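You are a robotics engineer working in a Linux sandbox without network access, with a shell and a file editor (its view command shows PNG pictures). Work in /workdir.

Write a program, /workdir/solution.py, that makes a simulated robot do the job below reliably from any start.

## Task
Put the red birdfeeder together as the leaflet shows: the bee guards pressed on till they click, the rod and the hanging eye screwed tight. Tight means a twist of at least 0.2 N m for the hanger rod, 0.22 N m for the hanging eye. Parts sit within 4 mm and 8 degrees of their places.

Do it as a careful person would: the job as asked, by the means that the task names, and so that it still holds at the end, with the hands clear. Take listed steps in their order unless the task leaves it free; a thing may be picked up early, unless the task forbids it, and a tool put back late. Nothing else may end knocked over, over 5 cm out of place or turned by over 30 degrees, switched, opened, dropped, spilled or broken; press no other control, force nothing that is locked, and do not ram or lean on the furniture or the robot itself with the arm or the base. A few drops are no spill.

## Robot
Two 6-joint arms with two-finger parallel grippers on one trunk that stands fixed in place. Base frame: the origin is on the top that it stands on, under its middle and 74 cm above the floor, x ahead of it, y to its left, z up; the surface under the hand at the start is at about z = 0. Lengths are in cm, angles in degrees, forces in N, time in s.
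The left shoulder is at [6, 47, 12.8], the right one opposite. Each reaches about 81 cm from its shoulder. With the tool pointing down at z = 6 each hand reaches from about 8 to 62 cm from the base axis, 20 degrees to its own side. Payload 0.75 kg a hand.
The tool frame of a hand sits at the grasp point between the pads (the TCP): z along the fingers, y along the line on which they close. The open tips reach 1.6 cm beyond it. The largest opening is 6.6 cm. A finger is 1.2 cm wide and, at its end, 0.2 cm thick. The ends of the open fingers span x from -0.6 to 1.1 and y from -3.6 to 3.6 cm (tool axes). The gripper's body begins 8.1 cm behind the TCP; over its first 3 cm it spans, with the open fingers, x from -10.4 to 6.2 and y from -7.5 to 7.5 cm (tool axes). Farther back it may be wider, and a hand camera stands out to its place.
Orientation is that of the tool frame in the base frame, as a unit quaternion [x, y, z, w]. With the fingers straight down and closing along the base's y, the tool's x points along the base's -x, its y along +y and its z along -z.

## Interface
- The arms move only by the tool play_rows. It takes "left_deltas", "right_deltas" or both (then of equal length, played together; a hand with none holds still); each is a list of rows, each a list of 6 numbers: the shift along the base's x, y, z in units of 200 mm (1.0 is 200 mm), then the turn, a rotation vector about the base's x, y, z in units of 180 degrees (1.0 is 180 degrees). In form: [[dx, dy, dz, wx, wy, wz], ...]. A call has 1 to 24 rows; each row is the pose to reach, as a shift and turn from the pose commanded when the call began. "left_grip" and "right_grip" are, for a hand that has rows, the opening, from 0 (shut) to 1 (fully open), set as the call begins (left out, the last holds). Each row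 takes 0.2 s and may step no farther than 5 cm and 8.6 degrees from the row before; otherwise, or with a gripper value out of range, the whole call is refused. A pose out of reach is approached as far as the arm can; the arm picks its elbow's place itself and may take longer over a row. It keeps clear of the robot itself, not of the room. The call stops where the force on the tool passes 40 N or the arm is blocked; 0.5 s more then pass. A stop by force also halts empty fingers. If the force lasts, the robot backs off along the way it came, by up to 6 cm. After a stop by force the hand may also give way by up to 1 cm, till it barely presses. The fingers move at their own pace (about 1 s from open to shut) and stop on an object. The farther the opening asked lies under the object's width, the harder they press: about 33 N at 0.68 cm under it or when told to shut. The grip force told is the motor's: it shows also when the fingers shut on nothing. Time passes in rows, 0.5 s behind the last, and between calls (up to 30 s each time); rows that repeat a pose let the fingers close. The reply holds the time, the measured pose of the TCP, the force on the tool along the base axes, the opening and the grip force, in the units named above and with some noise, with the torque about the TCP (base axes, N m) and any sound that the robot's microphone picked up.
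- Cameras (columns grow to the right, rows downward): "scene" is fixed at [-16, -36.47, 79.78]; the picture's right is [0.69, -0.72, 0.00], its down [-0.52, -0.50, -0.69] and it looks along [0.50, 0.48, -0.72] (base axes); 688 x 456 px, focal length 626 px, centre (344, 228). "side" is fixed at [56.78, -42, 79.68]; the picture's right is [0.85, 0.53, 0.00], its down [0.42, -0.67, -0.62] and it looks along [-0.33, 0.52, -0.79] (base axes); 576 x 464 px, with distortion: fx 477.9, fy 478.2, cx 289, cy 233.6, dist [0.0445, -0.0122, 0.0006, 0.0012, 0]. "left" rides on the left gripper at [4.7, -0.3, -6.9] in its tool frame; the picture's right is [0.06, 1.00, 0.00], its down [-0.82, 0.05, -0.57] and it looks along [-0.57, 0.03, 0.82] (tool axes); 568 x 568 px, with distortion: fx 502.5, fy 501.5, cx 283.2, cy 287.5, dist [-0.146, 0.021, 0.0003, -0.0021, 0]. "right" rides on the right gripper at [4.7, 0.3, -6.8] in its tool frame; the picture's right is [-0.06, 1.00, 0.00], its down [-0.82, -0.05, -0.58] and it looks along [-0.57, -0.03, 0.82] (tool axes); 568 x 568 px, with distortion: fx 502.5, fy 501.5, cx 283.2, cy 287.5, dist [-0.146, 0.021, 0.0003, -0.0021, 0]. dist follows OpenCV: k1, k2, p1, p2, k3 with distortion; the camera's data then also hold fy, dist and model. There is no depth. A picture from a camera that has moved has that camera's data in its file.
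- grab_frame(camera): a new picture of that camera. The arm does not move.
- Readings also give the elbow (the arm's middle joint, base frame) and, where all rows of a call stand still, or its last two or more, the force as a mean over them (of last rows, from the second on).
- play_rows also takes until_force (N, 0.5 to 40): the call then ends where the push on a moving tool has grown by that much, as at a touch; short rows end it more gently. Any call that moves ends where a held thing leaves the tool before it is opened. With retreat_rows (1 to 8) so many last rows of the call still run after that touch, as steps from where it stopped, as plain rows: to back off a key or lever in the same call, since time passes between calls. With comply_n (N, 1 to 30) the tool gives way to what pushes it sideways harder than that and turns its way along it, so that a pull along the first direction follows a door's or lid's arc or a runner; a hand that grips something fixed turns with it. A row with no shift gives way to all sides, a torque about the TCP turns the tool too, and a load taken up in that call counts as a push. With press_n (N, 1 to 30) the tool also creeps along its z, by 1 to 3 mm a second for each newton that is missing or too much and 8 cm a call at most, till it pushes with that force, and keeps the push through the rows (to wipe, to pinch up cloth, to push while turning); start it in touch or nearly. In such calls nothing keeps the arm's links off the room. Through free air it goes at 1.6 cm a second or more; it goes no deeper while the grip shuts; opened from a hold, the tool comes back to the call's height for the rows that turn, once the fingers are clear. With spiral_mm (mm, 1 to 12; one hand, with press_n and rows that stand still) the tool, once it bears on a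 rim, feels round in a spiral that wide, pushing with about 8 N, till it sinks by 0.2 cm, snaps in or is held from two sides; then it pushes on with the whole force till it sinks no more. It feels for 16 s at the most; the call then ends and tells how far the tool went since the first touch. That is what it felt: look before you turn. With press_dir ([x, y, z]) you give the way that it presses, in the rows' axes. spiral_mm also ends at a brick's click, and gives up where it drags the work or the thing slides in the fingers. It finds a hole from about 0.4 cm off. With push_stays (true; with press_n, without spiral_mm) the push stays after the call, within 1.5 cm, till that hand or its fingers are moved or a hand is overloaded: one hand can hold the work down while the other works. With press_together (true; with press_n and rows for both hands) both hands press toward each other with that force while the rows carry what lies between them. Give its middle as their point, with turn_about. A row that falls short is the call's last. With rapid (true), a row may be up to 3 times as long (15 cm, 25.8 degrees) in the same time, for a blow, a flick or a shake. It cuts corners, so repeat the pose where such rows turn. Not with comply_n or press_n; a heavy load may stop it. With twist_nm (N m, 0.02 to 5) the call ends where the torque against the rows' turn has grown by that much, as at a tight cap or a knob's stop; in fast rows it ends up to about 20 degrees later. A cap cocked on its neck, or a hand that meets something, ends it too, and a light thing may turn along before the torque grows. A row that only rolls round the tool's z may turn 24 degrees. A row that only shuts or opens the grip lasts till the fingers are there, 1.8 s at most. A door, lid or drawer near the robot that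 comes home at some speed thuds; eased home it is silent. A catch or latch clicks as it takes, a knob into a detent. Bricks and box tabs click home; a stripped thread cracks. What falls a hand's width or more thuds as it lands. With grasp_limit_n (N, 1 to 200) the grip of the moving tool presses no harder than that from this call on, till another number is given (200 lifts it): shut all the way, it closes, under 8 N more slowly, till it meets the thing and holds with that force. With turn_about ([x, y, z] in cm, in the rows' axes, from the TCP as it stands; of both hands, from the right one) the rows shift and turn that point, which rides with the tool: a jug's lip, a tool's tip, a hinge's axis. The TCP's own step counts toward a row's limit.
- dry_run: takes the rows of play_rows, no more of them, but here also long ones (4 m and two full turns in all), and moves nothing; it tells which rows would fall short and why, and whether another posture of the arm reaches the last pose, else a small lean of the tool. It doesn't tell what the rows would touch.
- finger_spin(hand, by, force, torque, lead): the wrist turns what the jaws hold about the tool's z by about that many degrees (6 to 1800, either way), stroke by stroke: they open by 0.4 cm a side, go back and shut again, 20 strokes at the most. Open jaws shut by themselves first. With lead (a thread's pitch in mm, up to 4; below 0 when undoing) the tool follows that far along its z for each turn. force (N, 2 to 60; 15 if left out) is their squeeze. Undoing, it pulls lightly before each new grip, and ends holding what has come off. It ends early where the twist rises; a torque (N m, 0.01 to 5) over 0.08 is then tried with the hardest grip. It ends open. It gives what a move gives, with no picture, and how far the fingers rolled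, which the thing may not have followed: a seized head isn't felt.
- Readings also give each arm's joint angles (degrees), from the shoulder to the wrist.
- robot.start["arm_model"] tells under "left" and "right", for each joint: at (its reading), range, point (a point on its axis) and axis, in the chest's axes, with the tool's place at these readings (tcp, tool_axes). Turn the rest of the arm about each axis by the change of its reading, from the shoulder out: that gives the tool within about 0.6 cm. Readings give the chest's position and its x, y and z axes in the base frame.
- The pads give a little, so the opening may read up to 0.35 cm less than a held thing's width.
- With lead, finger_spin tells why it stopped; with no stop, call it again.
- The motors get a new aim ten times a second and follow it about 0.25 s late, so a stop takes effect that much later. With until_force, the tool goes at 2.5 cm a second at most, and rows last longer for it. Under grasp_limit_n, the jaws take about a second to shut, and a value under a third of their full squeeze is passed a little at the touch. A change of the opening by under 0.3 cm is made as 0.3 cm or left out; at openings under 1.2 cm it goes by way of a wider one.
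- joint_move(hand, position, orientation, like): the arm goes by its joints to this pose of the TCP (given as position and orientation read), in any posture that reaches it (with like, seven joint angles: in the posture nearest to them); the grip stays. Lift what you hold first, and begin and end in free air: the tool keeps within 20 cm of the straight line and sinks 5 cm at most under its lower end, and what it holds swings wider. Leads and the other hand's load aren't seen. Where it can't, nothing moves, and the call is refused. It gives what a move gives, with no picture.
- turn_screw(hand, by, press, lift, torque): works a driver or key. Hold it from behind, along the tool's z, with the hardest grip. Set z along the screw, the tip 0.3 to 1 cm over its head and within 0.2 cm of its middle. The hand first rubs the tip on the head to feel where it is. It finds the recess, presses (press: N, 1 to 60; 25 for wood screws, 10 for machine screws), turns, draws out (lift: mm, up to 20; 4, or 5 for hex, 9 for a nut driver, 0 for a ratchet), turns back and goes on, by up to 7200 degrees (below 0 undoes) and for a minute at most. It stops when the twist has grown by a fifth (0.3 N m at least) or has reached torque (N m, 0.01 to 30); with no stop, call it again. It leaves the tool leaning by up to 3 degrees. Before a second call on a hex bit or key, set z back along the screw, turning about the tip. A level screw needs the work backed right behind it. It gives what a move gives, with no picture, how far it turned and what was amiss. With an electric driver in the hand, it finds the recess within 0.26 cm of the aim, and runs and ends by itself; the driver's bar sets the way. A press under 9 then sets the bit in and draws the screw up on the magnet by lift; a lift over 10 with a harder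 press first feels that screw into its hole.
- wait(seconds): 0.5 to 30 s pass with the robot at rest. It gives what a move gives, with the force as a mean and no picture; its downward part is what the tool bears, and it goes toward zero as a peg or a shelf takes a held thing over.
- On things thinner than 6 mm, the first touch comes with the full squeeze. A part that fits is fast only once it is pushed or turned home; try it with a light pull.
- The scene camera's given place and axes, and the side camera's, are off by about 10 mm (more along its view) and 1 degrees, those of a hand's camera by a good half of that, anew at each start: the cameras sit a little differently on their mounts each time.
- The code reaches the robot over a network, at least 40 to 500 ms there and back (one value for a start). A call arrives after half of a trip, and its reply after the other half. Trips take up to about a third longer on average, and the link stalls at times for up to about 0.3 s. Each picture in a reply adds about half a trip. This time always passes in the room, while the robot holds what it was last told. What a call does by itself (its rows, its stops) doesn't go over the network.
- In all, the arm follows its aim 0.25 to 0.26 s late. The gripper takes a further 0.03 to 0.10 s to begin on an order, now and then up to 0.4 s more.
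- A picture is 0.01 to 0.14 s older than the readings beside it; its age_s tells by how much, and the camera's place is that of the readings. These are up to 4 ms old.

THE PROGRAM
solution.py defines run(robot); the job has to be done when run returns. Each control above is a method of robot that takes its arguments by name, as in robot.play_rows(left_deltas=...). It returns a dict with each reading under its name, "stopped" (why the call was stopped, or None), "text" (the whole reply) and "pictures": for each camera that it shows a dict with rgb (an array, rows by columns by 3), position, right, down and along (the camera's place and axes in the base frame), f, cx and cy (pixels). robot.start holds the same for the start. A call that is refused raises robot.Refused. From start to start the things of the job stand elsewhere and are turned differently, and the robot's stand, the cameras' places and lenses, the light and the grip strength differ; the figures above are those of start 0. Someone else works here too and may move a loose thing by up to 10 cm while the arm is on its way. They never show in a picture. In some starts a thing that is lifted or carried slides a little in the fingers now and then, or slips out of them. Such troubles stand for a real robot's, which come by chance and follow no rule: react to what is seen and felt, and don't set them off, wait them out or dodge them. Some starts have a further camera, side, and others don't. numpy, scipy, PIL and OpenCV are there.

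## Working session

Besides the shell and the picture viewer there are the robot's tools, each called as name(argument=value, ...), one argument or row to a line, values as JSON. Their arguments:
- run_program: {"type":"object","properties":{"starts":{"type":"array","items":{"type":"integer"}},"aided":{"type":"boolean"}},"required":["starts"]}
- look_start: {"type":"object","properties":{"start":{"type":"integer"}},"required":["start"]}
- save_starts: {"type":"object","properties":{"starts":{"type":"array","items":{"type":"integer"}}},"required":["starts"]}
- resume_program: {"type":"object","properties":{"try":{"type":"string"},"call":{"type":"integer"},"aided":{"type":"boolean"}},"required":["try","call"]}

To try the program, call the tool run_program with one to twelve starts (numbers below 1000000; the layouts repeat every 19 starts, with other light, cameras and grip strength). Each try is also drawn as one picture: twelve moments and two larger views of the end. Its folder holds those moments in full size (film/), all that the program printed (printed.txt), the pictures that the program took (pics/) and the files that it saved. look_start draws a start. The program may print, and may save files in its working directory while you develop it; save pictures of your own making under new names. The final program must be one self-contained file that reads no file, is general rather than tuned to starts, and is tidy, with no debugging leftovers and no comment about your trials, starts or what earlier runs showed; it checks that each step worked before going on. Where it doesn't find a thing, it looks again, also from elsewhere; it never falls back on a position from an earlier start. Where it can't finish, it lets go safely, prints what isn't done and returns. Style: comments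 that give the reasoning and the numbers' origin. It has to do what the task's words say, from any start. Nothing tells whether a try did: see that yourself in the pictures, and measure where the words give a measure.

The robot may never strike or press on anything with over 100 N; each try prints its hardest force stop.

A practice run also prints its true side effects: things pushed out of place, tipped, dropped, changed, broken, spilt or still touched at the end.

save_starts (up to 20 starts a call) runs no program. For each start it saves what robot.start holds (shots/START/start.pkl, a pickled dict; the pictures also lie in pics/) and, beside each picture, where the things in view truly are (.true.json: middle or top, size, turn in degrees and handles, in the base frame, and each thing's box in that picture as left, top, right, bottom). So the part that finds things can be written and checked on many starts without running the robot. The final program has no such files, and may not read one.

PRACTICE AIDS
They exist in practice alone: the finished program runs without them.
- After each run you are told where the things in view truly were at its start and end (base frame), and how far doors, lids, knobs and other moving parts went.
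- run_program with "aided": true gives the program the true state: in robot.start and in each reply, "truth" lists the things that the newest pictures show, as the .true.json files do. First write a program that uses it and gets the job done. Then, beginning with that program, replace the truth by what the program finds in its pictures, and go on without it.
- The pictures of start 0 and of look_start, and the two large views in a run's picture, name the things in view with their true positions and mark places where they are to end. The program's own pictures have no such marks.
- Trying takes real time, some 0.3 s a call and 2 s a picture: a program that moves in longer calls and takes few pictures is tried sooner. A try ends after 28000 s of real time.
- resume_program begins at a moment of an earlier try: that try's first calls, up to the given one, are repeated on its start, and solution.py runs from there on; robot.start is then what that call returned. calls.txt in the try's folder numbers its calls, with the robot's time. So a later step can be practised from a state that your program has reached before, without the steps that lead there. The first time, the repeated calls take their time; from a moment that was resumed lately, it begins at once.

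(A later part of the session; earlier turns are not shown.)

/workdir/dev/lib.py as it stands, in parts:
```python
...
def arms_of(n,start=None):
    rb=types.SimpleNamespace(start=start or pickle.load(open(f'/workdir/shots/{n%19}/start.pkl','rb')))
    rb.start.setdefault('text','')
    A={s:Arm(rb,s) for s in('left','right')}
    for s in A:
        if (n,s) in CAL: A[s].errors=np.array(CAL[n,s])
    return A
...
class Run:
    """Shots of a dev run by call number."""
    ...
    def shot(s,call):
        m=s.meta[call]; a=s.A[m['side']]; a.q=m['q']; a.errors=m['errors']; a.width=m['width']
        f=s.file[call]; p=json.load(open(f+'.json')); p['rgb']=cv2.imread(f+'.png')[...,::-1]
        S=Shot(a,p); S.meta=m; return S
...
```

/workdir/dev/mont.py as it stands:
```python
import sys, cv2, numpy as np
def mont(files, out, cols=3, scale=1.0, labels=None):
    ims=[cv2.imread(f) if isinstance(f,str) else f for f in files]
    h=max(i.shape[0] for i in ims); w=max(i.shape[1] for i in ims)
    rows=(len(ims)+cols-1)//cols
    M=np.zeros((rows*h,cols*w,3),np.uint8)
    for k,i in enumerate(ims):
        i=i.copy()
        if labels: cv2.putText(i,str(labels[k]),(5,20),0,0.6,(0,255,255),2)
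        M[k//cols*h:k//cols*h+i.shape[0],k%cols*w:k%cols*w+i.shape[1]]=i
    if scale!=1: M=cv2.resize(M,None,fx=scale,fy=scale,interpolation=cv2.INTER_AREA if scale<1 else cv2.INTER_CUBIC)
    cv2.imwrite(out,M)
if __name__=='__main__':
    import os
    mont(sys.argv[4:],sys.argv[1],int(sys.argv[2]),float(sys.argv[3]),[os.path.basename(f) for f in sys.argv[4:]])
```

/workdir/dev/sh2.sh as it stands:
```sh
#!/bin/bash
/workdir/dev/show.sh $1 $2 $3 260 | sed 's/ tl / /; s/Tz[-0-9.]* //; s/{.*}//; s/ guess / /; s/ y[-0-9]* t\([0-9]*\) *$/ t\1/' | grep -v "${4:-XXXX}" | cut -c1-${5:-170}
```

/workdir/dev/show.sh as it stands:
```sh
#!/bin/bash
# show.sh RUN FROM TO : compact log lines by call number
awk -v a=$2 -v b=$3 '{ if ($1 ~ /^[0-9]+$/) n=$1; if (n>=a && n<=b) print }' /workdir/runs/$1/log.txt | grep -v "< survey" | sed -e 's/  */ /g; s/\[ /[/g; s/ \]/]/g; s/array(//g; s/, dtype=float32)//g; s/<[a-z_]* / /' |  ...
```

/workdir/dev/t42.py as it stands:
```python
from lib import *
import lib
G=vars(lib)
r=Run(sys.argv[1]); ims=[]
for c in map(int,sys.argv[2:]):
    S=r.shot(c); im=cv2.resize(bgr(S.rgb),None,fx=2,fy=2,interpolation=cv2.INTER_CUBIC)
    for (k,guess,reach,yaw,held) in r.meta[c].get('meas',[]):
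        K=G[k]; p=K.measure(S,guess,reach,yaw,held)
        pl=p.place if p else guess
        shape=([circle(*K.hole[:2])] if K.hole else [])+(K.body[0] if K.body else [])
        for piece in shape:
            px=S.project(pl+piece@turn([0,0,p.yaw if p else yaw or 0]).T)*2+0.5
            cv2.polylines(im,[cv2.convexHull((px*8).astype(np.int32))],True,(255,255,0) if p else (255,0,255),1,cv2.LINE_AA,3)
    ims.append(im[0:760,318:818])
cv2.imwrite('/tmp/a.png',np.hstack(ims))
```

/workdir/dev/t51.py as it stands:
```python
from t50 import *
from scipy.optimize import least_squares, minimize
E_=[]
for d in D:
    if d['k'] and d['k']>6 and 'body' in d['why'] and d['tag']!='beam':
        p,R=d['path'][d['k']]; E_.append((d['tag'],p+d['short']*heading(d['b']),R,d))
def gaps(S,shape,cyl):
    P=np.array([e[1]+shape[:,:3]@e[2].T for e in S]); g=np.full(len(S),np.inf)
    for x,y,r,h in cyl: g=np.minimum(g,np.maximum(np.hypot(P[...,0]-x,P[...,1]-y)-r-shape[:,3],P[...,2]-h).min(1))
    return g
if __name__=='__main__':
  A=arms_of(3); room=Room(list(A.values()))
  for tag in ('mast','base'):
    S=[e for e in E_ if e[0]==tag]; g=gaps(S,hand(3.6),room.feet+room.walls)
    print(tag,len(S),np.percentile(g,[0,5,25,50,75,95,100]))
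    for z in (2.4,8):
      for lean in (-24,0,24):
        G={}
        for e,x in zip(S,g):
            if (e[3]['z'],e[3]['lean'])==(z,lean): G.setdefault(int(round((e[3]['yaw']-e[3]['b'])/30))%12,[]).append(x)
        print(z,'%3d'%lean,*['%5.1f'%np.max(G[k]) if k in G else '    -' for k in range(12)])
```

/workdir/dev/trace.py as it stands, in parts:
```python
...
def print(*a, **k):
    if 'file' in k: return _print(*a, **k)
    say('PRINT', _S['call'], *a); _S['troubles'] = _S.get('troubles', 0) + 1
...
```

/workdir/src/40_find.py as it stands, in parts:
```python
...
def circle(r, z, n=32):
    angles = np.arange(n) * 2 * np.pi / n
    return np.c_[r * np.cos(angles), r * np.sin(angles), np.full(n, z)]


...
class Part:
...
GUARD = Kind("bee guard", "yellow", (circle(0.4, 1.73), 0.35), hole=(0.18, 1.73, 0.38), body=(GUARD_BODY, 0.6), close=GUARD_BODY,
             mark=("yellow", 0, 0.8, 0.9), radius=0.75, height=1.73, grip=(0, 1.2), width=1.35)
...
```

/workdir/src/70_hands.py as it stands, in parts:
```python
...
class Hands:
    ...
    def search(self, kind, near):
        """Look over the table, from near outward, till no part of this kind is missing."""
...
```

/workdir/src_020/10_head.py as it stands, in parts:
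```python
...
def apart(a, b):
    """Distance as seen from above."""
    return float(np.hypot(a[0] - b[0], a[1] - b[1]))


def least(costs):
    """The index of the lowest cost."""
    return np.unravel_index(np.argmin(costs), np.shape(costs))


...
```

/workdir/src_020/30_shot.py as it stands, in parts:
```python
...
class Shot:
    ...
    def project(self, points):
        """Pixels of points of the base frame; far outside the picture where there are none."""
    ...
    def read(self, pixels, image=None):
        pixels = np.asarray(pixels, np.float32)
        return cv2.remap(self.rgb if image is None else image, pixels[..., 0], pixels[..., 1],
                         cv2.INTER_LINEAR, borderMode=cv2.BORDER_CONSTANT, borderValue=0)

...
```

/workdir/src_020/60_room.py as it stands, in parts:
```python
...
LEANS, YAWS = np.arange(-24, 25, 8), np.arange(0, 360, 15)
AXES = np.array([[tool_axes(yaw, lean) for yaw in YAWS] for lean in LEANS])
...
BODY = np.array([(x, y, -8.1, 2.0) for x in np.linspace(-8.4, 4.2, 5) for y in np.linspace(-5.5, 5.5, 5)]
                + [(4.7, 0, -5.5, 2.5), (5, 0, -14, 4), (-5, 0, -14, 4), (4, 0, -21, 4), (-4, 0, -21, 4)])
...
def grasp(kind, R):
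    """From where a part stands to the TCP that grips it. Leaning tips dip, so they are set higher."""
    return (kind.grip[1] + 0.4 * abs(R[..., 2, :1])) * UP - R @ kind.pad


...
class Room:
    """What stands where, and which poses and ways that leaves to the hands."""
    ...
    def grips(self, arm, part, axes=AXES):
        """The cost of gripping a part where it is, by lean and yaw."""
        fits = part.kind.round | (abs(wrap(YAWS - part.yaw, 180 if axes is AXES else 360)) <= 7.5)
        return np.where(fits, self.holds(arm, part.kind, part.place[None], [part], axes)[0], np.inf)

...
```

View /tmp/a.png

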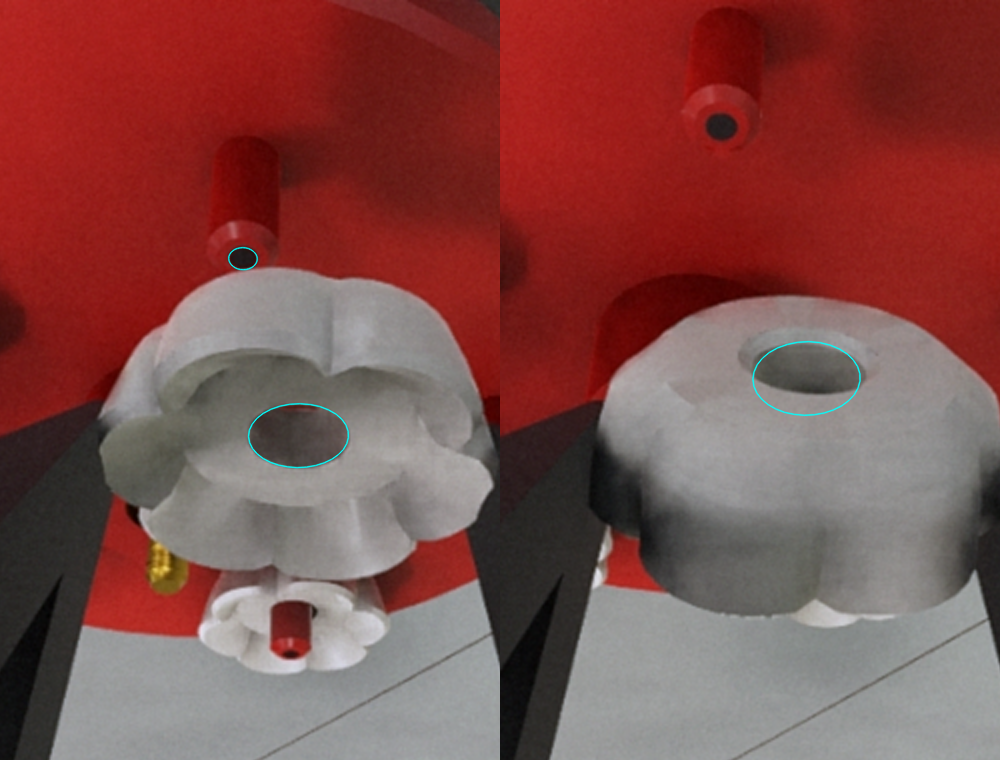

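```bash
cd /workdir/dev && cat > t53.py <<'E'
import re,glob,sys,numpy as np
np.set_printoptions(precision=2,suppress=True,linewidth=200)
V=lambda l:[np.array(x.split(),float) for x in re.findall(r'\[([-0-9. e]+)\]',l)]
R=[]
for f in sorted(sum([glob.glob(f'/workdir/runs/{a}_start*/log.txt') for a in sys.argv[1:]],[])):
    L=open(f).read().split('\n')
    for i,l in enumerate(L):
        if l.startswith('> insert'):
            kind=L[i-2].split()[3]; lean=int(l.split('lean')[1]); tgt=V(l)[0]; corr=V(L[i-1])[1]
            j=next(k for k in range(i,len(L)) if L[k].startswith('< insert')); seg=L[i+1:j]
            s=next(x for x in L[i::-1] if 'travel<sight' in x); v=V(s); yaw=np.radians(float(re.search(r' y(-?\d+) F',s).group(1))); h=np.array([np.cos(yaw),np.sin(yaw)]); n=np.array([-h[1],h[0]])
            zerr=v[3][2]-v[4][2]
            pre=[x for x in seg if 'approach' in x]; k=max(k for k,x in enumerate(seg) if 'aim' in x or V(x)[3][2]>tgt[2]+.15 and 'wiggle' not in x and V(x)[2][2]<5 or k==0)
            a=V(seg[k]); e=V(seg[-1]); 
            # where the true foot ends against where it truly was when aimed (both true), if the dish stayed
            d=(e[4]-a[4])[:2]; m=(a[3]-tgt)[:2]
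            R.append((f.split('/')[3],kind,lean,zerr,corr@h,corr@n,d@h,d@n,sum('wiggle' in x for x in seg),'True' in L[j],max(int(re.search(r' t(\d+) ',x+' ').group(1)) for x in seg),l.split()[2]))
for kind in sorted({r[1] for r in R}):
    for lean in sorted({r[2] for r in R if r[1]==kind}):
        X=np.array([r[3:11] for r in R if r[1:3]==(kind,lean)],float)
        print(kind,lean,len(X),'zerr %.2f+-%.2f'%(X[:,0].mean(),X[:,0].std()),'corr along %.2f+-%.2f across +-%.2f'%(X[:,1].mean(),X[:,1].std(),X[:,2].std()),'wig',(X[:,5]>0).sum(),'fail',(X[:,6]==0).sum(),'tilt>8',(X[:,7]>8).sum())
for r in R:
    if r[8] or not r[9]: print(r[0],r[11],r[1],r[2],np.array(r[3:8]),r[8:11])
E
python3 t53.py 020 023
```

```text
bee -16 4 zerr -0.01+-0.06 corr along -0.05+-0.05 across +-0.04 wig 2 fail 0 tilt>8 0
bee -8 1 zerr -0.01+-0.00 corr along -0.04+-0.00 across +-0.00 wig 0 fail 0 tilt>8 0
bee 0 54 zerr 0.01+-0.05 corr along 0.02+-0.07 across +-0.07 wig 8 fail 0 tilt>8 0
bee 8 25 zerr -0.00+-0.04 corr along 0.08+-0.09 across +-0.09 wig 6 fail 0 tilt>8 0
bee 16 21 zerr 0.00+-0.07 corr along 0.07+-0.12 across +-0.07 wig 4 fail 1 tilt>8 2
cover 0 21 zerr 0.11+-0.09 corr along 0.00+-0.09 across +-0.02 wig 0 fail 0 tilt>8 0
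cover 8 1 zerr 0.25+-0.00 corr along 0.06+-0.00 across +-0.00 wig 0 fail 0 tilt>8 0
eye 0 20 zerr 0.06+-0.08 corr along 0.01+-0.07 across +-0.03 wig 2 fail 0 tilt>8 0
flower -24 1 zerr -0.04+-0.00 corr along -0.03+-0.00 across +-0.00 wig 0 fail 0 tilt>8 0
flower -16 1 zerr -0.02+-0.00 corr along -0.16+-0.00 across +-0.00 wig 0 fail 0 tilt>8 0
flower -8 1 zerr -0.05+-0.00 corr along 0.02+-0.00 across +-0.00 wig 0 fail 0 tilt>8 0
flower 0 57 zerr 0.03+-0.06 corr along 0.02+-0.06 across +-0.06 wig 0 fail 0 tilt>8 0
flower 8 21 zerr 0.01+-0.07 corr along 0.06+-0.08 across +-0.05 wig 0 fail 0 tilt>8 0
flower 16 18 zerr 0.00+-0.06 corr along 0.06+-0.06 across +-0.06 wig 0 fail 0 tilt>8 0
flower 24 13 zerr 0.03+-0.12 corr along 0.14+-0.07 across +-0.08 wig 2 fail 2 tilt>8 1
moat 0 18 zerr 0.07+-0.06 corr along -0.07+-0.26 across +-0.27 wig 0 fail 0 tilt>8 0
moat 8 2 zerr 0.05+-0.03 corr along -0.14+-0.26 across +-0.34 wig 0 fail 0 tilt>8 0
rod 0 25 zerr -0.00+-0.06 corr along 0.07+-0.09 across +-0.11 wig 6 fail 5 tilt>8 0
020_start31 196 bee 8 [ 0.    0.1   0.06 -0.05  0.09] (1, True, 1)
020_start31 267 bee 8 [ 0.04  0.06  0.02 -0.14 -0.14] (1, True, 2)
020_start32 223 bee 0 [-0.06  0.04  0.01 -0.17  0.26] (1, True, 3)
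020_start32 309 bee 8 [ 0.01  0.13 -0.28  0.04  0.14] (1, True, 3)
020_start32 405 rod 0 [-0.02  0.24 -0.06  0.04 -0.14] (1, False, 2)
020_start32 437 rod 0 [ 0.07  0.23 -0.05  0.09 -0.05] (1, False, 4)
020_start32 451 rod 0 [-0.04  0.25 -0.06  0.09 -0.05] (1, False, 5)
020_start32 617 eye 0 [ 0.15 -0.01 -0.01  0.09 -0.05] (1, True, 1)
020_start33 209 bee 0 [-0.02  0.01 -0.06  0.21 -0.21] (1, True, 2)
020_start34 130 flower 24 [ 0.11  0.01 -0.06  0.36 -0.02] (1, False, 2)
020_start36 317 bee 0 [ 0.    0.02  0.01 -0.06 -0.31] (1, True, 1)
020_start39 318 bee 0 [ 0.06  0.03  0.11 -0.17  0.1 ] (1, True, 2)
020_start40 189 bee 16 [-0.02  0.04 -0.04 -0.07 -0.07] (1, True, 2)
023_start42 281 bee -16 [ 0.06  0.02 -0.06 -0.24 -0.21] (1, True, 1)
023_start42 382 rod 0 [ 0.11  0.02  0.13  0.09 -0.05] (1, False, 3)
023_start42 394 rod 0 [ 0.   -0.03  0.12  0.22 -0.01] (1, False, 4)
023_start43 223 bee 16 [0.02 0.11 0.05 0.22 0.01] (1, False, 10)
023_start44 242 bee 16 [-0.1   0.05  0.08 -0.05  0.09] (1, True, 4)
023_start44 399 rod 0 [ 0.08  0.01  0.18  0.17 -0.1 ] (1, True, 1)
023_start45 157 flower 24 [ 0.31  0.27 -0.15 -0.36 -0.02] (2, False, 72)
023_start45 271 bee 8 [-0.03  0.24 -0.07 -0.05  0.19] (1, True, 2)
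023_start47 219 bee 8 [ 0.03  0.2   0.11 -0.05  0.09] (1, True, 1)
023_start48 259 bee -16 [ 0.04 -0.07  0.04 -0.   -0.1 ] (1, True, 4)
023_start48 284 bee 16 [-0.01  0.07  0.03 -0.14 -0.14] (1, True, 5)
023_start49 208 bee 0 [-0.02  0.16  0.01 -0.14  0.  ] (1, True, 1)
023_start49 261 bee 8 [-0.02  0.14 -0.1  -0.05 -0.09] (1, True, 8)
023_start51 205 bee 0 [ 0.01  0.   -0.01 -0.05  0.19] (1, True, 2)
023_start51 248 bee 0 [-0.07 -0.08 -0.04  0.12  0.19] (1, True, 6)
023_start51 544 eye 0 [ 0.23  0.08 -0.07  0.17 -0.1 ] (1, True, 1)
023_start52 230 bee 0 [ 0.03 -0.1   0.04  0.07 -0.07] (1, True, 1)
```

```bash
cd /workdir/dev && cat >> t53.py <<'E'
X=np.array([(r[2],r[3],r[4]) for r in R if r[1] in('bee','flower') and abs(r[4])<.3]); t=np.tan(np.radians(X[:,0]+14))
print(np.linalg.lstsq(np.c_[t*0+1,t,t*X[:,1]],X[:,2],rcond=None)[0])
print([(r[0][-2:],round(r[4],2)) for r in R if r[1]=='rod'])
E
python3 t53.py 020 023 | tail -2; ./sh2.sh 023_start42 377 410 "XXX" 170 | cut -c1-170; OMP_NUM_THREADS=1 python3 t42.py 023_start42 382 394 406; cp /tmp/a.png /tmp/b.png;  OMP_NUM_THREADS=1 python3 t42.py 020_start32 405 437 465
```

```text
[-0.03  0.2   0.12]
[('31', np.float64(0.06)), ('32', np.float64(0.24)), ('32', np.float64(0.23)), ('32', np.float64(0.25)), ('32', np.float64(0.25)), ('33', np.float64(0.08)), ('34', np.float64(0.05)), ('35', np.float64(-0.05)), ('36', np.float64(0.09)), ('37', np.float64(0.03)), ('39', np.float64(0.03)), ('40', np.float64(0.08)), ('42', np.float64(0.02)), ('42', np.float64(-0.03)), ('42', np.float64(0.05)), ('43', np.float64(0.02)), ('44', np.float64(0.01)), ('45', np.float64(0.01)), ('46', np.float64(0.11)), ('47', np.float64(0.08)), ('48', np.float64(0.06)), ('49', np.float64(0.18)), ('50', np.float64(-0.02)), ('51', np.float64(0.03)), ('52',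 np.float64(0.01))]
 377 550 l nod [46.93 21.03 5.36] [1.3 0.6] y-31 F [0.4 -0.2 1.4] w4.66 
 378 552 l grip [46.9 21.01 5.32] [1.3 0.6] y-31 F [0. 0.6 5.4] w1.05 
 MEAS 379 pick rod held [46.57 21.18 -0.] -> [-0.03 0.01] body:0.75 probe:1.55 T[47.1 20.8 0.] t0
 380 554 l lift [46.8 21.1 6.78] [0.5 1.2] y-31 F [0.8 0.1 -4.3] w1.05 foot [46.35 21.35 1.43] T[47. 20.9 1.4] t1
> sight 380 left [30.36 6.21 -0.] lean0
 381 557 l travel [31.35 4.5 13.56] [-0. -0.1] y-60 F [-0.7 -1. -0.2] w1.05 foot [30.99 4.85 8.21] T[31.5 4.6 8.1] t1
 MEAS 382 sight rod held [30.98 4.82 8.2] -> [0.03 0.01] body:0.64 probe:1.54 T[31.5 4.6 8.1] t1
 MEAS 382 sight stud [30.36 6.21 -0.] -> [0.12 0.05] body:0.75 probe:3.33 T[30.7 6.1 0.] t0
> insert 382 left [30.47 6.26 6.85] lean0
 383 558 l approach [31.06 6.05 12.97] [0.4 -0.4] y-60 F [2.4 -4.2 -0.1] w1.05 foot [30.73 6.38 7.62] T[31.2 6.1 7.6] t1
 384 559 l nod [31.1 6.1 12.8] [0.4 -0.4] y-60 F [0.4 -2.1 0.] w1.05 foot [30.77 6.43 7.45] T[31.3 6.2 7.4] t1
 385 560 l aim [30.88 6.1 12.83] [-0.3 -0.5] y-60 F [-2. 2.2 -1.] w1.05 foot [30.48 6.41 7.49] T[31. 6.2 7.4] t2
 386 561 l aim [30.87 6.04 12.8] [-0.2 -0.6] y-60 F [-1.8 1.7 -2.5] w1.05 foot [30.49 6.35 7.46] T[31. 6.1 7.4] t2
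 387 562 l aim [30.84 5.76 12.79] [-0.3 -1.4] y-60 F [0.8 -1.3 -0.3] w1.05 foot [30.45 5.99 7.44] T[31. 5.9 7.3] t2
 388 563 l aim [31.04 5.97 12.77] [0.2 -0.8] y-60 F [0.2 -0.2 -0.3] w1.05 foot [30.7 6.26 7.42] T[31.2 6.1 7.3] t1
 389 565 l nod [31.03 6.02 12.22] [-0.1 -0.1] y-60 F [-3. 2.7 7.3] w1.05 foot [30.66 6.37 6.88] T[31.2 6.1 6.8] t1
 390 569 l wiggle [31.05 6.02 12.13] [-0.6 -0.1] y-60 F [0.2 0.7 7.9] w0.92 foot [30.63 6.37 6.79] T[31.2 6. 6.8] t3
 insert False
 391 570 l nod [31.01 5.97 12.29] [-0.6 -0.5] y-59 F [2.8 -3.1 -1.9] w0.92 foot [30.59 6.29 6.95] T[31.2 6. 6.9] t3
 392 572 l nod [30.94 5.94 13.41] [-0.1 -1.7] y-60 F [3.5 -3.1 -0.3] w0.92 foot [30.57 6.14 8.06] T[31.1 6. 8.1] t2
> sight 392 left [30.36 6.21 -0.] lean0
 393 573 l travel [31.15 4.63 13.55] [0.2 -0.2] y-60 F [-1.1 3.5 -1.8] w0.92 foot [30.81 4.98 8.2] T[31.3 4.6 8.2] t2
 MEAS 394 sight rod held [30.79 4.98 8.22] -> [0.03 -0.] body:0.59 probe:1.56 T[31.3 4.6 8.2] t2
 MEAS 394 sight stud [30.36 6.21 -0.] -> [0.09 0.09] body:0.71 probe:3.26 T[30.7 6. 0.] t0
> insert 394 left [30.45 6.31 6.85] lean0
 395 575 l approach [31.03 5.67 13.27] [0.6 -0.9] y-60 F [2.6 -4.6 0.9] w0.88 foot [30.73 5.95 7.91] T[31.2 5.7 8.] t1
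 396 576 l nod [30.9 5.91 12.88] [0.3 -0.4] y-60 F [-0.9 2.5 -0.5] w0.82 foot [30.56 6.24 7.53] T[31.2 5.9 7.7] t1
 397 578 l nod [30.98 5.87 11.93] [-0.3 0.3] y-60 F [-2. 2.1 4.5] w0.78 foot [30.6 6.26 6.58] T[31.2 5.8 6.8] t2
 398 579 l nod [31.03 5.81 11.91] [-0.3 0.3] y-60 F [-2. 3.2 11.8] w0.78 foot [30.64 6.19 6.56] T[31.3 5.8 6.8] t3
 399 583 l wiggle [31.1 5.71 11.85] [-0.4 0.2] y-61 F [-0.1 -0.9 12.8] w0.75 foot [30.7 6.1 6.51] T[31.3 5.7 6.7] t4
 insert False
 400 584 l nod [30.98 5.92 11.88] [-0.6 0.6] y-60 F [2.7 -5.3 -1.3] w0.75 foot [30.56 6.34 6.55] T[31.2 5.9 6.7] t4
 401 586 l nod [30.96 6. 13.34] [0.3 -0.7] y-60 F [2.5 -4.2 -0.5] w0.75 foot [30.63 6.29 7.99] T[31.2 6. 8.2] t3
> sight 401 left [30.36 6.21 -0.] lean0
 402 587 l travel [31.18 4.86 13.47] [-0.3 0.1] y-60 F [-2.3 5.5 -2.3] w0.75 foot [30.8 5.24 8.12] T[31.4 4.8 8.3] t4
 MEAS 403 sight rod held [30.76 5.23 8.17] -> [0.13 0.02] body:0.43 probe:1.42 T[31.4 4.8 8.3] t4
 MEAS 403 sight stud [30.36 6.21 -0.] -> [0.11 0.01] body:0.52 probe:2.74 T[30.7 6.1 0.] t0
> insert 403 left [30.46 6.22 6.85] lean0
 404 589 l approach [31.11 5.51 13.41] [0.8 -1.5] y-60 F [2.4 -4.5 0.2] w0.75 foot [30.82 5.73 8.06] T[31.3 5.5 8.3] t2
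 405 590 l nod [31.2 5.62 13.08] [0.9 -1.1] y-60 F [-0.1 -0.6 0.5] w0.75 foot [30.92 5.87 7.72] T[31.4 5.6 8.] t2
 406 591 l nod [31.19 5.62 12.71] [0.6 -0.9] y-60 F [0.2 -0.4 0.9] w0.75 foot [30.88 5.9 7.36] T[31.4 5.6 7.6] t2
 407 592 l aim [30.95 5.82 12.62] [-0. -0.2] y-59 F [0.5 -0.9 0.8] w0.75 foot [30.58 6.16 7.27] T[31.2 5.8 7.5] t3
 408 594 l nod [30.75 5.81 11.33] [-1.3 0.8] y-59 F [0.1 -0.4 0.3] w0.75 foot [30.26 6.24 6.] T[31. 5.8 6.2] t5
 insert True
> screw 408 left rod
 409 595 l grip [30.7 5.99 11.15] [-1.7 1.6] y-59 F [-1.4 2.3 0.7] w4.76 
 410 597 l spin [30.72 6.06 11.13] [-1.6 1.8] y100 F [-1.7 1.8 -0.2] w4.76 
 MEAS 411 regrip rod held [30.46 6.22 6.1] -> [0.19 -0.08] body:0.63 probe:1.54 T[30.9 6. 6.1] t0Traceback (most recent call last):
  File "/workdir/dev/t42.py", line 6, in <module>
    S=r.shot(c); im=cv2.resize(bgr(S.rgb),None,fx=2,fy=2,interpolation=cv2.INTER_CUBIC)
  File "/workdir/dev/lib.py", line 56, in shot
    m=s.meta[call]; a=s.A[m['side']]; a.q=m['q']; a.errors=m['errors']; a.width=m['width']
      ~~~~~~^^^^^^
KeyError: 406
Traceback (most recent call last):
  File "/workdir/dev/t42.py", line 6, in <module>
    S=r.shot(c); im=cv2.resize(bgr(S.rgb),None,fx=2,fy=2,interpolation=cv2.INTER_CUBIC)
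  File "/workdir/dev/lib.py", line 56, in shot
    m=s.meta[call]; a=s.A[m['side']]; a.q=m['q']; a.errors=m['errors']; a.width=m['width']
      ~~~~~~^^^^^^
KeyError: 465
```

View /tmp/b.png

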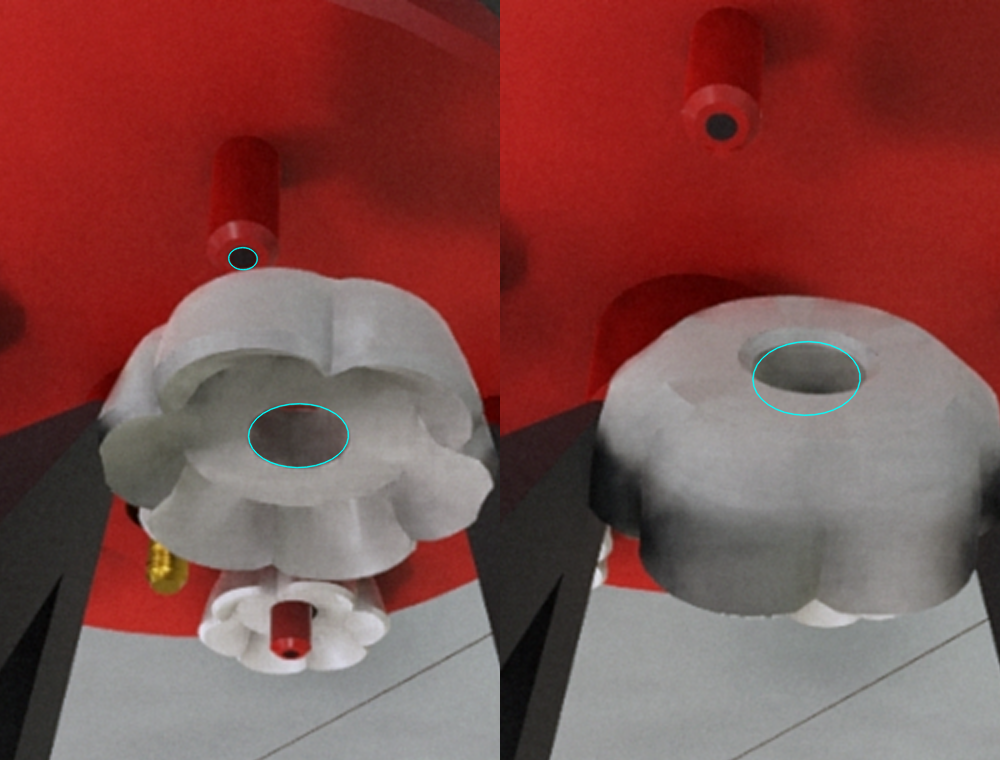

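```bash
cd /workdir/dev && cat > t54.py <<'E'
import re,glob,sys,numpy as np
np.set_printoptions(precision=2,suppress=True,linewidth=200)
V=lambda l:[np.array(x.split(),float) for x in re.findall(r'\[([-0-9. e]+)\]',l)]
W=lambda l:float(re.search(r' w([0-9.]+)',l).group(1))
A=[];B=[]
for f in sorted(sum([glob.glob(f'/workdir/runs/{a}_start*/log.txt') for a in sys.argv[1:]],[])):
    L=open(f).read().split('\n')
    for i,l in enumerate(L):
        if 'grip<pick' in l and 'rod held' in L[i+1]: A.append((round(V(l)[0][2],2),W(l)))
        if 'grip<pick' in l and 'eye held' in L[i+1] and 't90' in L[i+1]:
            p,tl=V(l)[:2]; z=np.r_[tl/57.3,0]; z[2]=-np.sqrt(1-z@z); yaw=np.radians(float(re.search(r' y(-?\d+) F',l).group(1))); h=np.array([np.cos(yaw),np.sin(yaw),0]); y=np.cross([0,0,1],h); x=np.cross(y,z)
            g=V(L[i+1]); m=re.search(r'yaw (-?\d+)',L[i+1]); a=np.radians(float(m.group(1))); c=np.r_[g[0][:2]+g[1],1.25]+.85*np.array([np.cos(a),np.sin(a),0])
            B.append((f.split('/')[3][-2:],'x %.2f y %.2f z %.2f'%((c-p)@x,(c-p)@y,(c-p)@z),W(l),W(L[i+2]),re.search(r' t(\d+)',L[i+2][L[i+2].index('foot'):]).group(1)))
print(sorted(A)); [print(*b) for b in sorted(B,key=lambda b:float(b[1].split()[1]))]
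E
python3 t54.py 020 023
```

```text
[(np.float64(4.88), 0.73), (np.float64(4.96), 0.72), (np.float64(4.97), 0.81), (np.float64(4.98), 0.74), (np.float64(5.02), 0.7), (np.float64(5.05), 0.76), (np.float64(5.07), 0.78), (np.float64(5.09), 0.73), (np.float64(5.12), 0.87), (np.float64(5.13), 0.9), (np.float64(5.15), 0.8), (np.float64(5.18), 0.84), (np.float64(5.19), 0.84), (np.float64(5.19), 0.87), (np.float64(5.19), 0.94), (np.float64(5.2), 0.8), (np.float64(5.21), 0.78), (np.float64(5.21), 0.94), (np.float64(5.26), 0.9), (np.float64(5.26), 0.9), (np.float64(5.31), 1.02), (np.float64(5.32), 0.97), (np.float64(5.32), 1.05)]
33 x -0.15 y -0.10 z 0.87 3.16 3.16 89
51 x -0.05 y 0.09 z 0.86 3.15 3.15 90
31 x -0.03 y 0.03 z 0.92 3.2 0.0 90
52 x 0.00 y 0.00 z 0.92 3.2 2.92 108
31 x 0.03 y 0.06 z 0.93 3.18 3.18 91
37 x 0.04 y 0.07 z 0.90 3.19 3.19 90
52 x 0.06 y 0.03 z 0.84 3.2 3.2 91
47 x 0.07 y 0.06 z 0.96 3.2 3.2 90
45 x 0.08 y 0.00 z 0.87 3.15 3.12 91
48 x 0.08 y 0.08 z 0.81 3.15 3.15 91
52 x 0.08 y 0.05 z 0.60 3.16 3.16 90
50 x 0.10 y 0.03 z 1.00 3.19 3.19 91
35 x 0.12 y 0.08 z 0.97 3.19 3.19 90
32 x 0.14 y 0.02 z 0.87 3.16 3.16 90
40 x 0.15 y 0.01 z 0.87 3.19 3.19 90
34 x 0.17 y -0.09 z 0.85 3.2 3.2 90
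42 x 0.18 y 0.01 z 0.82 3.2 3.2 90
46 x 0.19 y 0.14 z 0.81 3.2 3.2 90
48 x 0.20 y 0.13 z 0.51 3.19 3.19 90
36 x 0.22 y 0.06 z 0.81 3.2 3.2 90
49 x 0.23 y 0.15 z 0.99 3.2 3.2 90
43 x 0.25 y 0.14 z 0.61 3.11 0.0 105
40 x 0.27 y 0.03 z 0.68 3.19 3.19 90
42 x 0.28 y 0.01 z 0.80 3.2 3.2 90
44 x 0.31 y 0.11 z 0.80 3.19 3.19 91
```

```bash
cd /workdir/dev && ./sh2.sh 023_start43 508 532 " aim " 200 | grep -v "recover\|search" | cut -c1-200; ./sh2.sh 020_start31 490 499 " aim " 200; OMP_NUM_THREADS=1 python3 t42.py 023_start43 510 516
```

```text
 508 810 l travel [36.24 44.83 24.98] [-10. 0.3] y-5 F [-2.5 0.3 -1.9] w6.60 
 509 812 r travel [43.78 -18.87 5.89] [-22. 21.5] y-45 F [1.3 0.5 1.] w6.60 
 MEAS 511 pick eye [41.61 -16.87 -0.] -> [0.09 -0.06] yaw 320/320 body:0.60 probe:2.03 T[42.1 -16.9 0.] t90
 512 816 r approach [43.09 -17.68 3.33] [-22.1 19.7] y-40 F [0. 0.1 1.] w5.40 
 513 817 r nod [42.9 -17.84 2.5] [-22.4 19.4] y-40 F [0.9 0.9 1.] w5.40 
 514 818 r nod [42.67 -17.93 1.78] [-23.2 19.1] y-40 F [-1.7 -1. 0.6] w5.40 
 515 820 r grip [42.58 -17.99 1.64] [-23.4 19.] y-40 F [-1.7 -1.6 1.1] w3.11 
 MEAS 516 pick eye held [41.69 -16.92 -0.] -> [-0.05 -0.04] yaw 317/320 body:0.40 probe:2.00 T[42.1 -17. 0.] t90
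 517 822 r lift [42.83 -17.86 3.8] [-23.2 19.2] y-40 F [-0.4 -0.4 -0.8] w0.00 foot [41.96 -16.87 2.12] T[42.9 -17.5 -0.9] y47 t105 stopped in row 3 (right hand): the held thing left the tool; the comm
PRINT 517 Trouble: the eye didn't come along.
 518 823 r grip [42.84 -17.86 3.79] [-23.2 19.2] y-40 F [0.7 0.5 0.2] w0.00 foot [41.97 -16.87 2.11] T[43. -17.6 -1.] t108
 519 825 r grip [42.84 -17.86 3.78] [-23.1 19.2] y-40 F [0.3 -0.3 0.7] w2.20 
 522 829 r travel [42.01 -17.82 19.16] [-17.5 15.8] y-45 F [0.4 0.4 -2.1] w6.57 
> pick 523 right eye[42.34 -17.43 0.] lean-32
 524 835 r travel [45.24 -19.85 6.32] [-20.7 21.7] y-45 F [0.6 -0.1 1.3] w6.57 
 MEAS 526 pick eye [42.34 -17.43 0.] -> [0.17 -0.15] yaw 317/317 body:0.49 probe:2.38 T[43. -17.6 -1.] t108
 527 838 r approach [43.87 -18.12 3.36] [-21. 21.4] y-42 F [0.8 -0.3 0.2] w5.37 
 528 839 r nod [43.61 -18.25 2.55] [-21.6 21.1] y-42 F [-0.7 -0.7 0.5] w5.37 
 530 842 r nod [43.42 -18.49 1.94] [-22.3 20.3] y-42 F [-2.8 -0.1 -0.2] w5.37 
 531 843 r grip [43.42 -18.5 1.89] [-22.3 20.2] y-42 F [0.2 -0.2 2.6] w3.12 
 MEAS 532 pick eye held [42.51 -17.59 0.] -> [0.05 -0.03] yaw 317/317 body:0.29 probe:2.48 T[43. -17.5 -1.] t108
 490 699 r travel [42.37 -18.98 5.82] [-8. -29.6] y76 F [-3.4 -3. -0.6] w6.56 stops so far: 1, the hardest at 40 N
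 MEAS 492 pick eye [41.76 -22.16 -0.] -> [-0.09 -0.03] yaw 80/80 body:0.55 probe:2.39 T[41.3 -22.4 0.] t90
 493 702 r approach [41.93 -20.84 2.67] [-5. -29.4] y79 F [4.1 5.1 -1.9] w5.36 stops so far: 1, the hardest at 40 N
 494 702 r sink [41.94 -20.87 2.62] [-5. -29.2] y79 F [0.3 1.4 0.6] w5.36 stops so far: 1, the hardest at 40 N
 496 704 r sink [41.95 -20.88 2.1] [-5. -29.4] y80 F [0.6 -0.3 1.2] w5.36 stops so far: 1, the hardest at 40 N
 497 706 r grip [41.93 -20.91 2.05] [-5. -29.4] y80 F [0.4 1.9 3.1] w3.20 stops so far: 1, the hardest at 40 N
 MEAS 498 pick eye held [41.67 -22.19 -0.] -> [0. -0.] yaw 80/80 body:0.37 probe:2.24 T[41.3 -22.5 0.] t90
 499 708 r lift [41.93 -20.89 3.75] [-5.4 -29.7] y80 F [-0.1 0.4 -2.4] w0.00 foot [41.62 -22.21 1.68] T[41.5 -21.9 -0.3] y171 t90 stops so far: 1, the hardest at 40 N stopped in row 3 (right hand): th
PRINT 499 Trouble: the eye didn't come along.
> recover 499Traceback (most recent call last):
  File "/workdir/dev/t42.py", line 6, in <module>
    S=r.shot(c); im=cv2.resize(bgr(S.rgb),None,fx=2,fy=2,interpolation=cv2.INTER_CUBIC)
  File "/workdir/dev/lib.py", line 56, in shot
    m=s.meta[call]; a=s.A[m['side']]; a.q=m['q']; a.errors=m['errors']; a.width=m['width']
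      ~~~~~~^^^^^^
KeyError: 510
```

```bash
cd /workdir/dev && cat t45.py; OMP_NUM_THREADS=1 python3 - <<'E'
from lib import *
ims=[]
for run,c in (('023_start43',516),('023_start52',514),('020_start31',498),('023_start44',None),('023_start49',None),('020_start33',None)):
    r=Run(run)
    if c is None: c=next(k for k,m in r.meta.items() if any(x[0]=='LYING_EYE' and x[4] for x in m.get('meas',[])))
    S=r.shot(c); im=np.clip(S.rgb**0.45*200,0,255).astype(np.uint8)[...,::-1].copy(); p,R=S.tool; w=S.meta['width']/2
    im=cv2.resize(im,None,fx=2,fy=2,interpolation=cv2.INTER_CUBIC)
    for s in(-1,1):
        for x in(-.2,.3,.82):
            for z in(0,.8,1.6): cv2.circle(im,tuple(np.rint(S.project(p+R@[x,s*w,z])*2+.5).astype(int)),2,(0,255,255) if x==.3 else (255,255,0),-1)
    ims.append(im[330:830,290:850])
cv2.imwrite('/tmp/a.png',np.vstack([np.hstack(ims[:3]),np.hstack(ims[3:])]))
E
```

```text
from lib import *
r=Run(sys.argv[1]); ims=[]
for c in map(int,sys.argv[2:]):
    ims.append(cv2.resize(bgr(r.shot(c).rgb),None,fx=0.7,fy=0.7,interpolation=cv2.INTER_AREA)); cv2.putText(ims[-1],str(c),(5,20),0,0.6,(255,255,0),2)
while len(ims)%4 and len(ims)>4: ims.append(ims[0]*0)
cv2.imwrite('/tmp/a.png',np.vstack([np.hstack(ims[k:k+4]) for k in range(0,len(ims),4)]))
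```

View /tmp/a.png

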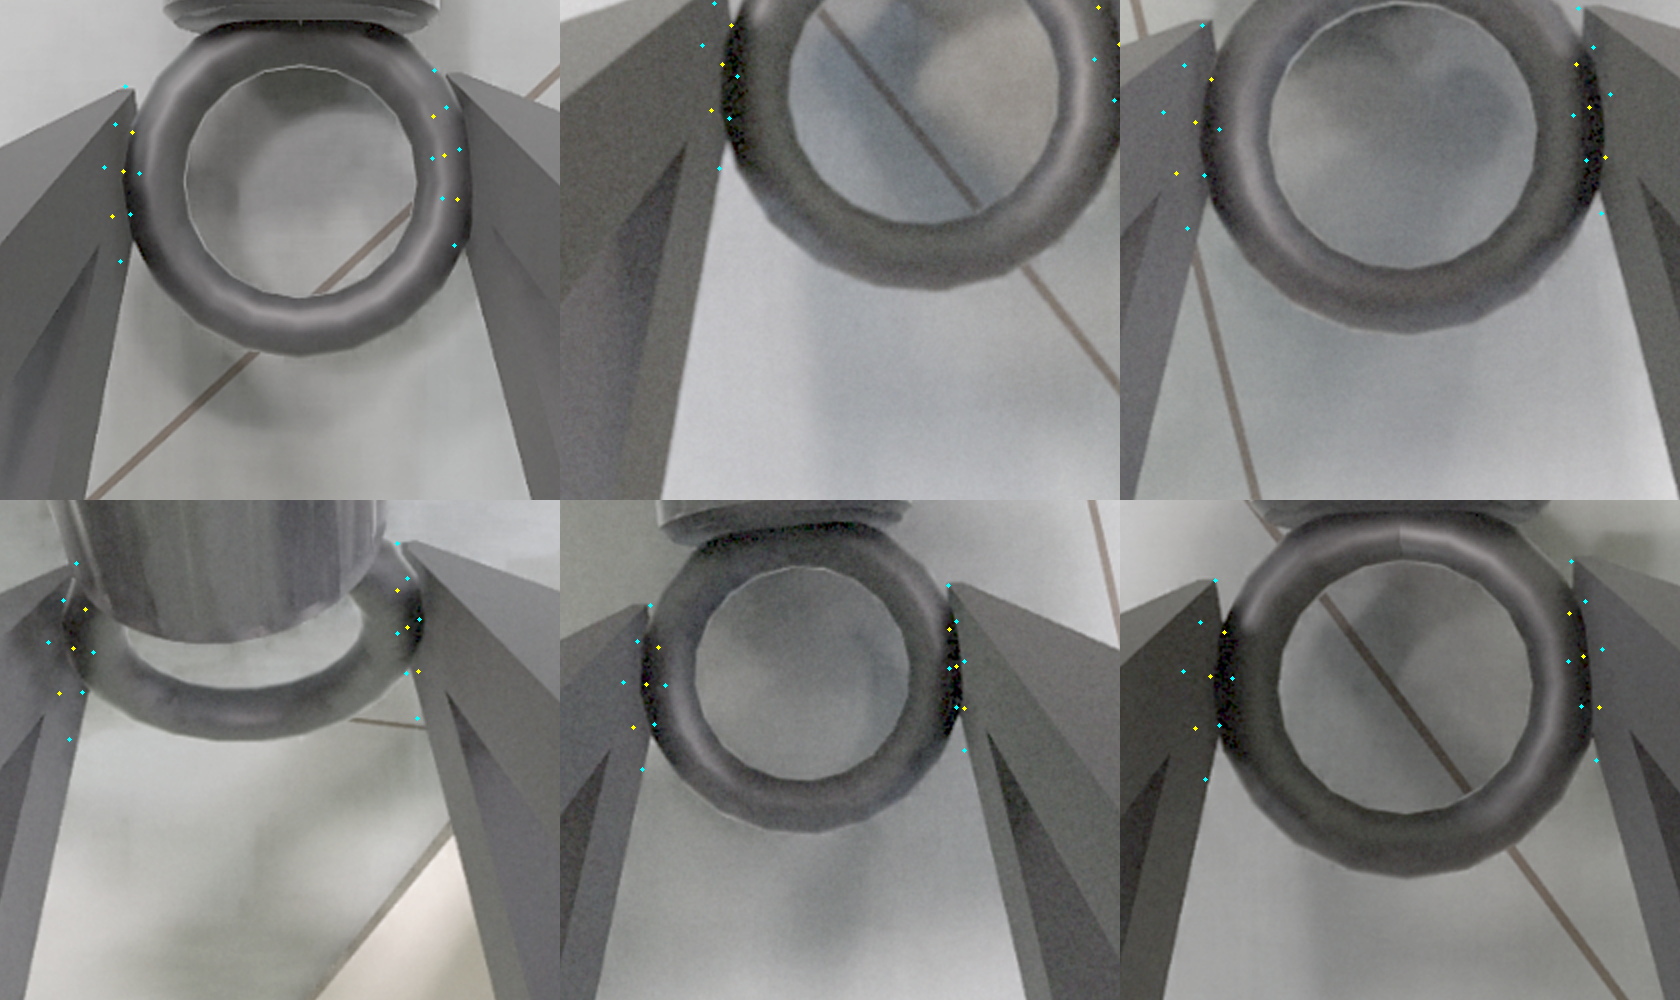

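```bash
cd /workdir/dev && cat > t55.py <<'E'
from t51 import *
S=[e for e in E_ if e[0]=='mast' and apart(e[1],[0,0])<11.5]
Pp=np.array([e[1] for e in S]); Rr=np.array([e[2] for e in S])
def g(x,soft=0.0):
    sp=x[:16].reshape(4,4); sp=np.r_[sp,sp*[1,-1,1,1]]; P=Pp[:,None]+sp[:,:3]@Rr.transpose(0,2,1); G=[]
    for r,h,x0 in ((x[16],x[17],0),(x[18],x[19],0),(x[20],80,x[21])):
        a=np.hypot(P[...,0]-x0,P[...,1])-r; b=P[...,2]-h
        G.append(np.hypot(np.maximum(a,0),np.maximum(b,0))+np.minimum(np.maximum(a,b),0)-sp[:,3])
    G=np.concatenate(G,1); return G.min(1) if not soft else -soft*np.log(np.exp(-G/soft).sum(1))
x0=np.r_[.2,1.8,1,1.2, .2,2.5,-3,2, 0,5,-9,3, -6,2,-9,3, 4.5,4,3,10,1.7,-1]
rng=np.random.default_rng(0); best=[]
for k in range(14):
    x=x0+rng.normal(size=22)*.7*(k>0)
    for s in(.5,.15,0): x=least_squares(lambda x:np.r_[g(x,s),.05*(x-x0)],x,loss='soft_l1',f_scale=.3,max_nfev=60).x
    best.append((np.abs(g(x)).mean(),x))
for e,x in sorted(best,key=lambda b:b[0])[:3]: print('%.2f'%e,np.percentile(g(x),[0,5,95,100]),x[:16].reshape(4,4).tolist().__repr__()[:0],*x[:16].reshape(4,4),x[16:])
# what my planner makes of the guard by the mast
A=arms_of(8); room=Room(list(A.values())); part=Part(GUARD,np.array([6.54,-2.42,0]))
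for s in A:
    c=room.grips(A[s],part); print(s,[(LEANS[i],YAWS[j],round(c[i,j],2)) for i,j in np.argwhere(np.isfinite(c))].__repr__().replace('np.int64','').replace('np.float64',''))
E
OMP_NUM_THREADS=1 python3 t55.py
```

```text
0.07 [-0.61 -0.1   0.21  0.65]  [ 0.12  2.67  1.52 -2.95] [ 3.86  2.   -2.9  -4.12] [ 0.02  3.38 -7.71  0.07] [ -9.67   0.88 -14.39   1.83] [ 8.76  9.43  6.67 14.98  2.07 -3.36]
0.07 [-0.61 -0.1   0.21  0.65]  [ 0.12  2.67  1.52 -2.95] [ 3.86  2.   -2.9  -4.12] [ 0.02  3.38 -7.71  0.07] [ -9.67   0.88 -14.39   1.83] [ 8.76  9.43  6.67 14.98  2.07 -3.36]
0.08 [-0.95 -0.19  0.23  0.69]  [ 0.12  2.56  0.92 -2.69] [ 0.03  2.13 -8.95  0.88] [ -0.05   6.61 -10.84  -2.06] [ -9.15   0.6  -11.9   -1.02] [ 8.75  9.78  6.63 15.3   5.2  -3.09]
left [((-24), (0), (2.74)), ((-24), (15), (2.43)), ((-24), (315), (2.73)), ((-24), (330), (2.87)), ((-24), (345), (2.88))]
right [((-24), (0), (2.71)), ((-24), (15), (2.28)), ((-24), (300), (2.65)), ((-24), (315), (2.88)), ((-24), (330), (3.03)), ((-24), (345), (2.99))]
```

```bash
cd /workdir/dev && cat > t56.py <<'E'
exec(open('t55.py').read().split('x0=np.r_')[0])
import itertools, lib
X=np.r_[0.12,2.67,1.52,-2.95,3.86,2.,-2.9,-4.12,0.02,3.38,-7.71,0.07,-9.67,0.88,-14.39,1.83,8.76,9.43,6.67,14.98,2.07,-3.36]
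SM=[e for e in E_ if e[0]=='mast']; SB=[e for e in E_ if e[0]=='base']
A=arms_of(8); room=Room(list(A.values())); part=Part(GUARD,np.array([6.54,-2.42,0])); B0=BODY.copy()
for cam,out,r,foot,h in itertools.product((2.5,1.5),(0.3,0.6),(0.6,),(5.2,5.6),(4,6)):
    lib.BODY[25,3]=cam
    def hand2(opening,load=None): return np.r_[lib.BODY,[(0.25,s*(opening/2+o),z,rr) for s in(-1,1) for o,z,rr in((out,1.6,r),(0.3,-1,1.0),(0.9,-4.5,1.7))]]
    lib.hand=hand2; room.feet=[(0,0,foot,h)]; gm=gaps(SM,hand2(3.6),room.feet+room.walls); gb=gaps(SB,hand2(3.6),[(6,-47,12.5,10),(6,-47,6,16)])
    c=room.grips(A['right'],part); i,j=least(c); Pp=(part.place+grasp(GUARD,AXES[i,j]))[None]; Rr=AXES[i,j][None]
    print(cam,out,foot,h,np.percentile(gm,[50,95,100]),np.percentile(gb,[50,100]),LEANS[i],YAWS[j],'cost %.2f true margin %.2f'%(c[i,j],g(X)[0]))
Pp=part.place+grasp(GUARD,AXES[0]); Rr=AXES[0]; print(g(X))
E
OMP_NUM_THREADS=1 python3 t56.py
```

```text
2.5 0.3 5.2 4 [-2.76 -0.02  0.54] [-1.05 -0.02] -24 0 cost 2.71 true margin 0.77
2.5 0.3 5.2 6 [-2.76 -0.02  0.54] [-1.05 -0.02] -24 0 cost 2.71 true margin 0.77
2.5 0.3 5.6 4 [-2.76 -0.17  0.54] [-1.05 -0.02] -24 0 cost 2.81 true margin 0.77
2.5 0.3 5.6 6 [-2.76 -0.17  0.54] [-1.05 -0.02] -24 0 cost 2.81 true margin 0.77
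2.5 0.6 5.2 4 [-2.76 -0.07  0.54] [-1.16 -0.02] -24 0 cost 2.71 true margin 0.77
2.5 0.6 5.2 6 [-2.76 -0.07  0.54] [-1.16 -0.02] -24 0 cost 2.71 true margin 0.77
2.5 0.6 5.6 4 [-2.76 -0.17  0.54] [-1.16 -0.02] -24 0 cost 2.83 true margin 0.77
2.5 0.6 5.6 6 [-2.76 -0.17  0.54] [-1.16 -0.02] -24 0 cost 2.83 true margin 0.77
1.5 0.3 5.2 4 [-2.76 -0.02  0.54] [-1.03 -0.02] -24 345 cost 1.54 true margin 1.25
1.5 0.3 5.2 6 [-2.76 -0.02  0.54] [-1.03 -0.02] -24 345 cost 1.54 true margin 1.25
1.5 0.3 5.6 4 [-2.76 -0.17  0.54] [-1.03 -0.02] -24 345 cost 1.92 true margin 1.25
1.5 0.3 5.6 6 [-2.76 -0.17  0.54] [-1.03 -0.02] -24 345 cost 1.92 true margin 1.25
1.5 0.6 5.2 4 [-2.76 -0.07  0.54] [-1.13 -0.02] -24 345 cost 1.54 true margin 1.25
1.5 0.6 5.2 6 [-2.76 -0.07  0.54] [-1.13 -0.02] -24 345 cost 1.54 true margin 1.25
1.5 0.6 5.6 4 [-2.76 -0.17  0.54] [-1.13 -0.02] -24 345 cost 1.83 true margin 1.25
1.5 0.6 5.6 6 [-2.76 -0.17  0.54] [-1.13 -0.02] -24 345 cost 1.83 true margin 1.25
[ 0.77  0.07 -0.57 -1.11 -1.44 -1.93 -3.26 -4.42 -4.91 -4.24 -3.02 -2.63 -3.91 -4.82 -4.67 -3.63 -2.32 -1.48 -1.23 -0.75 -0.12  0.56  1.25  1.25]
```

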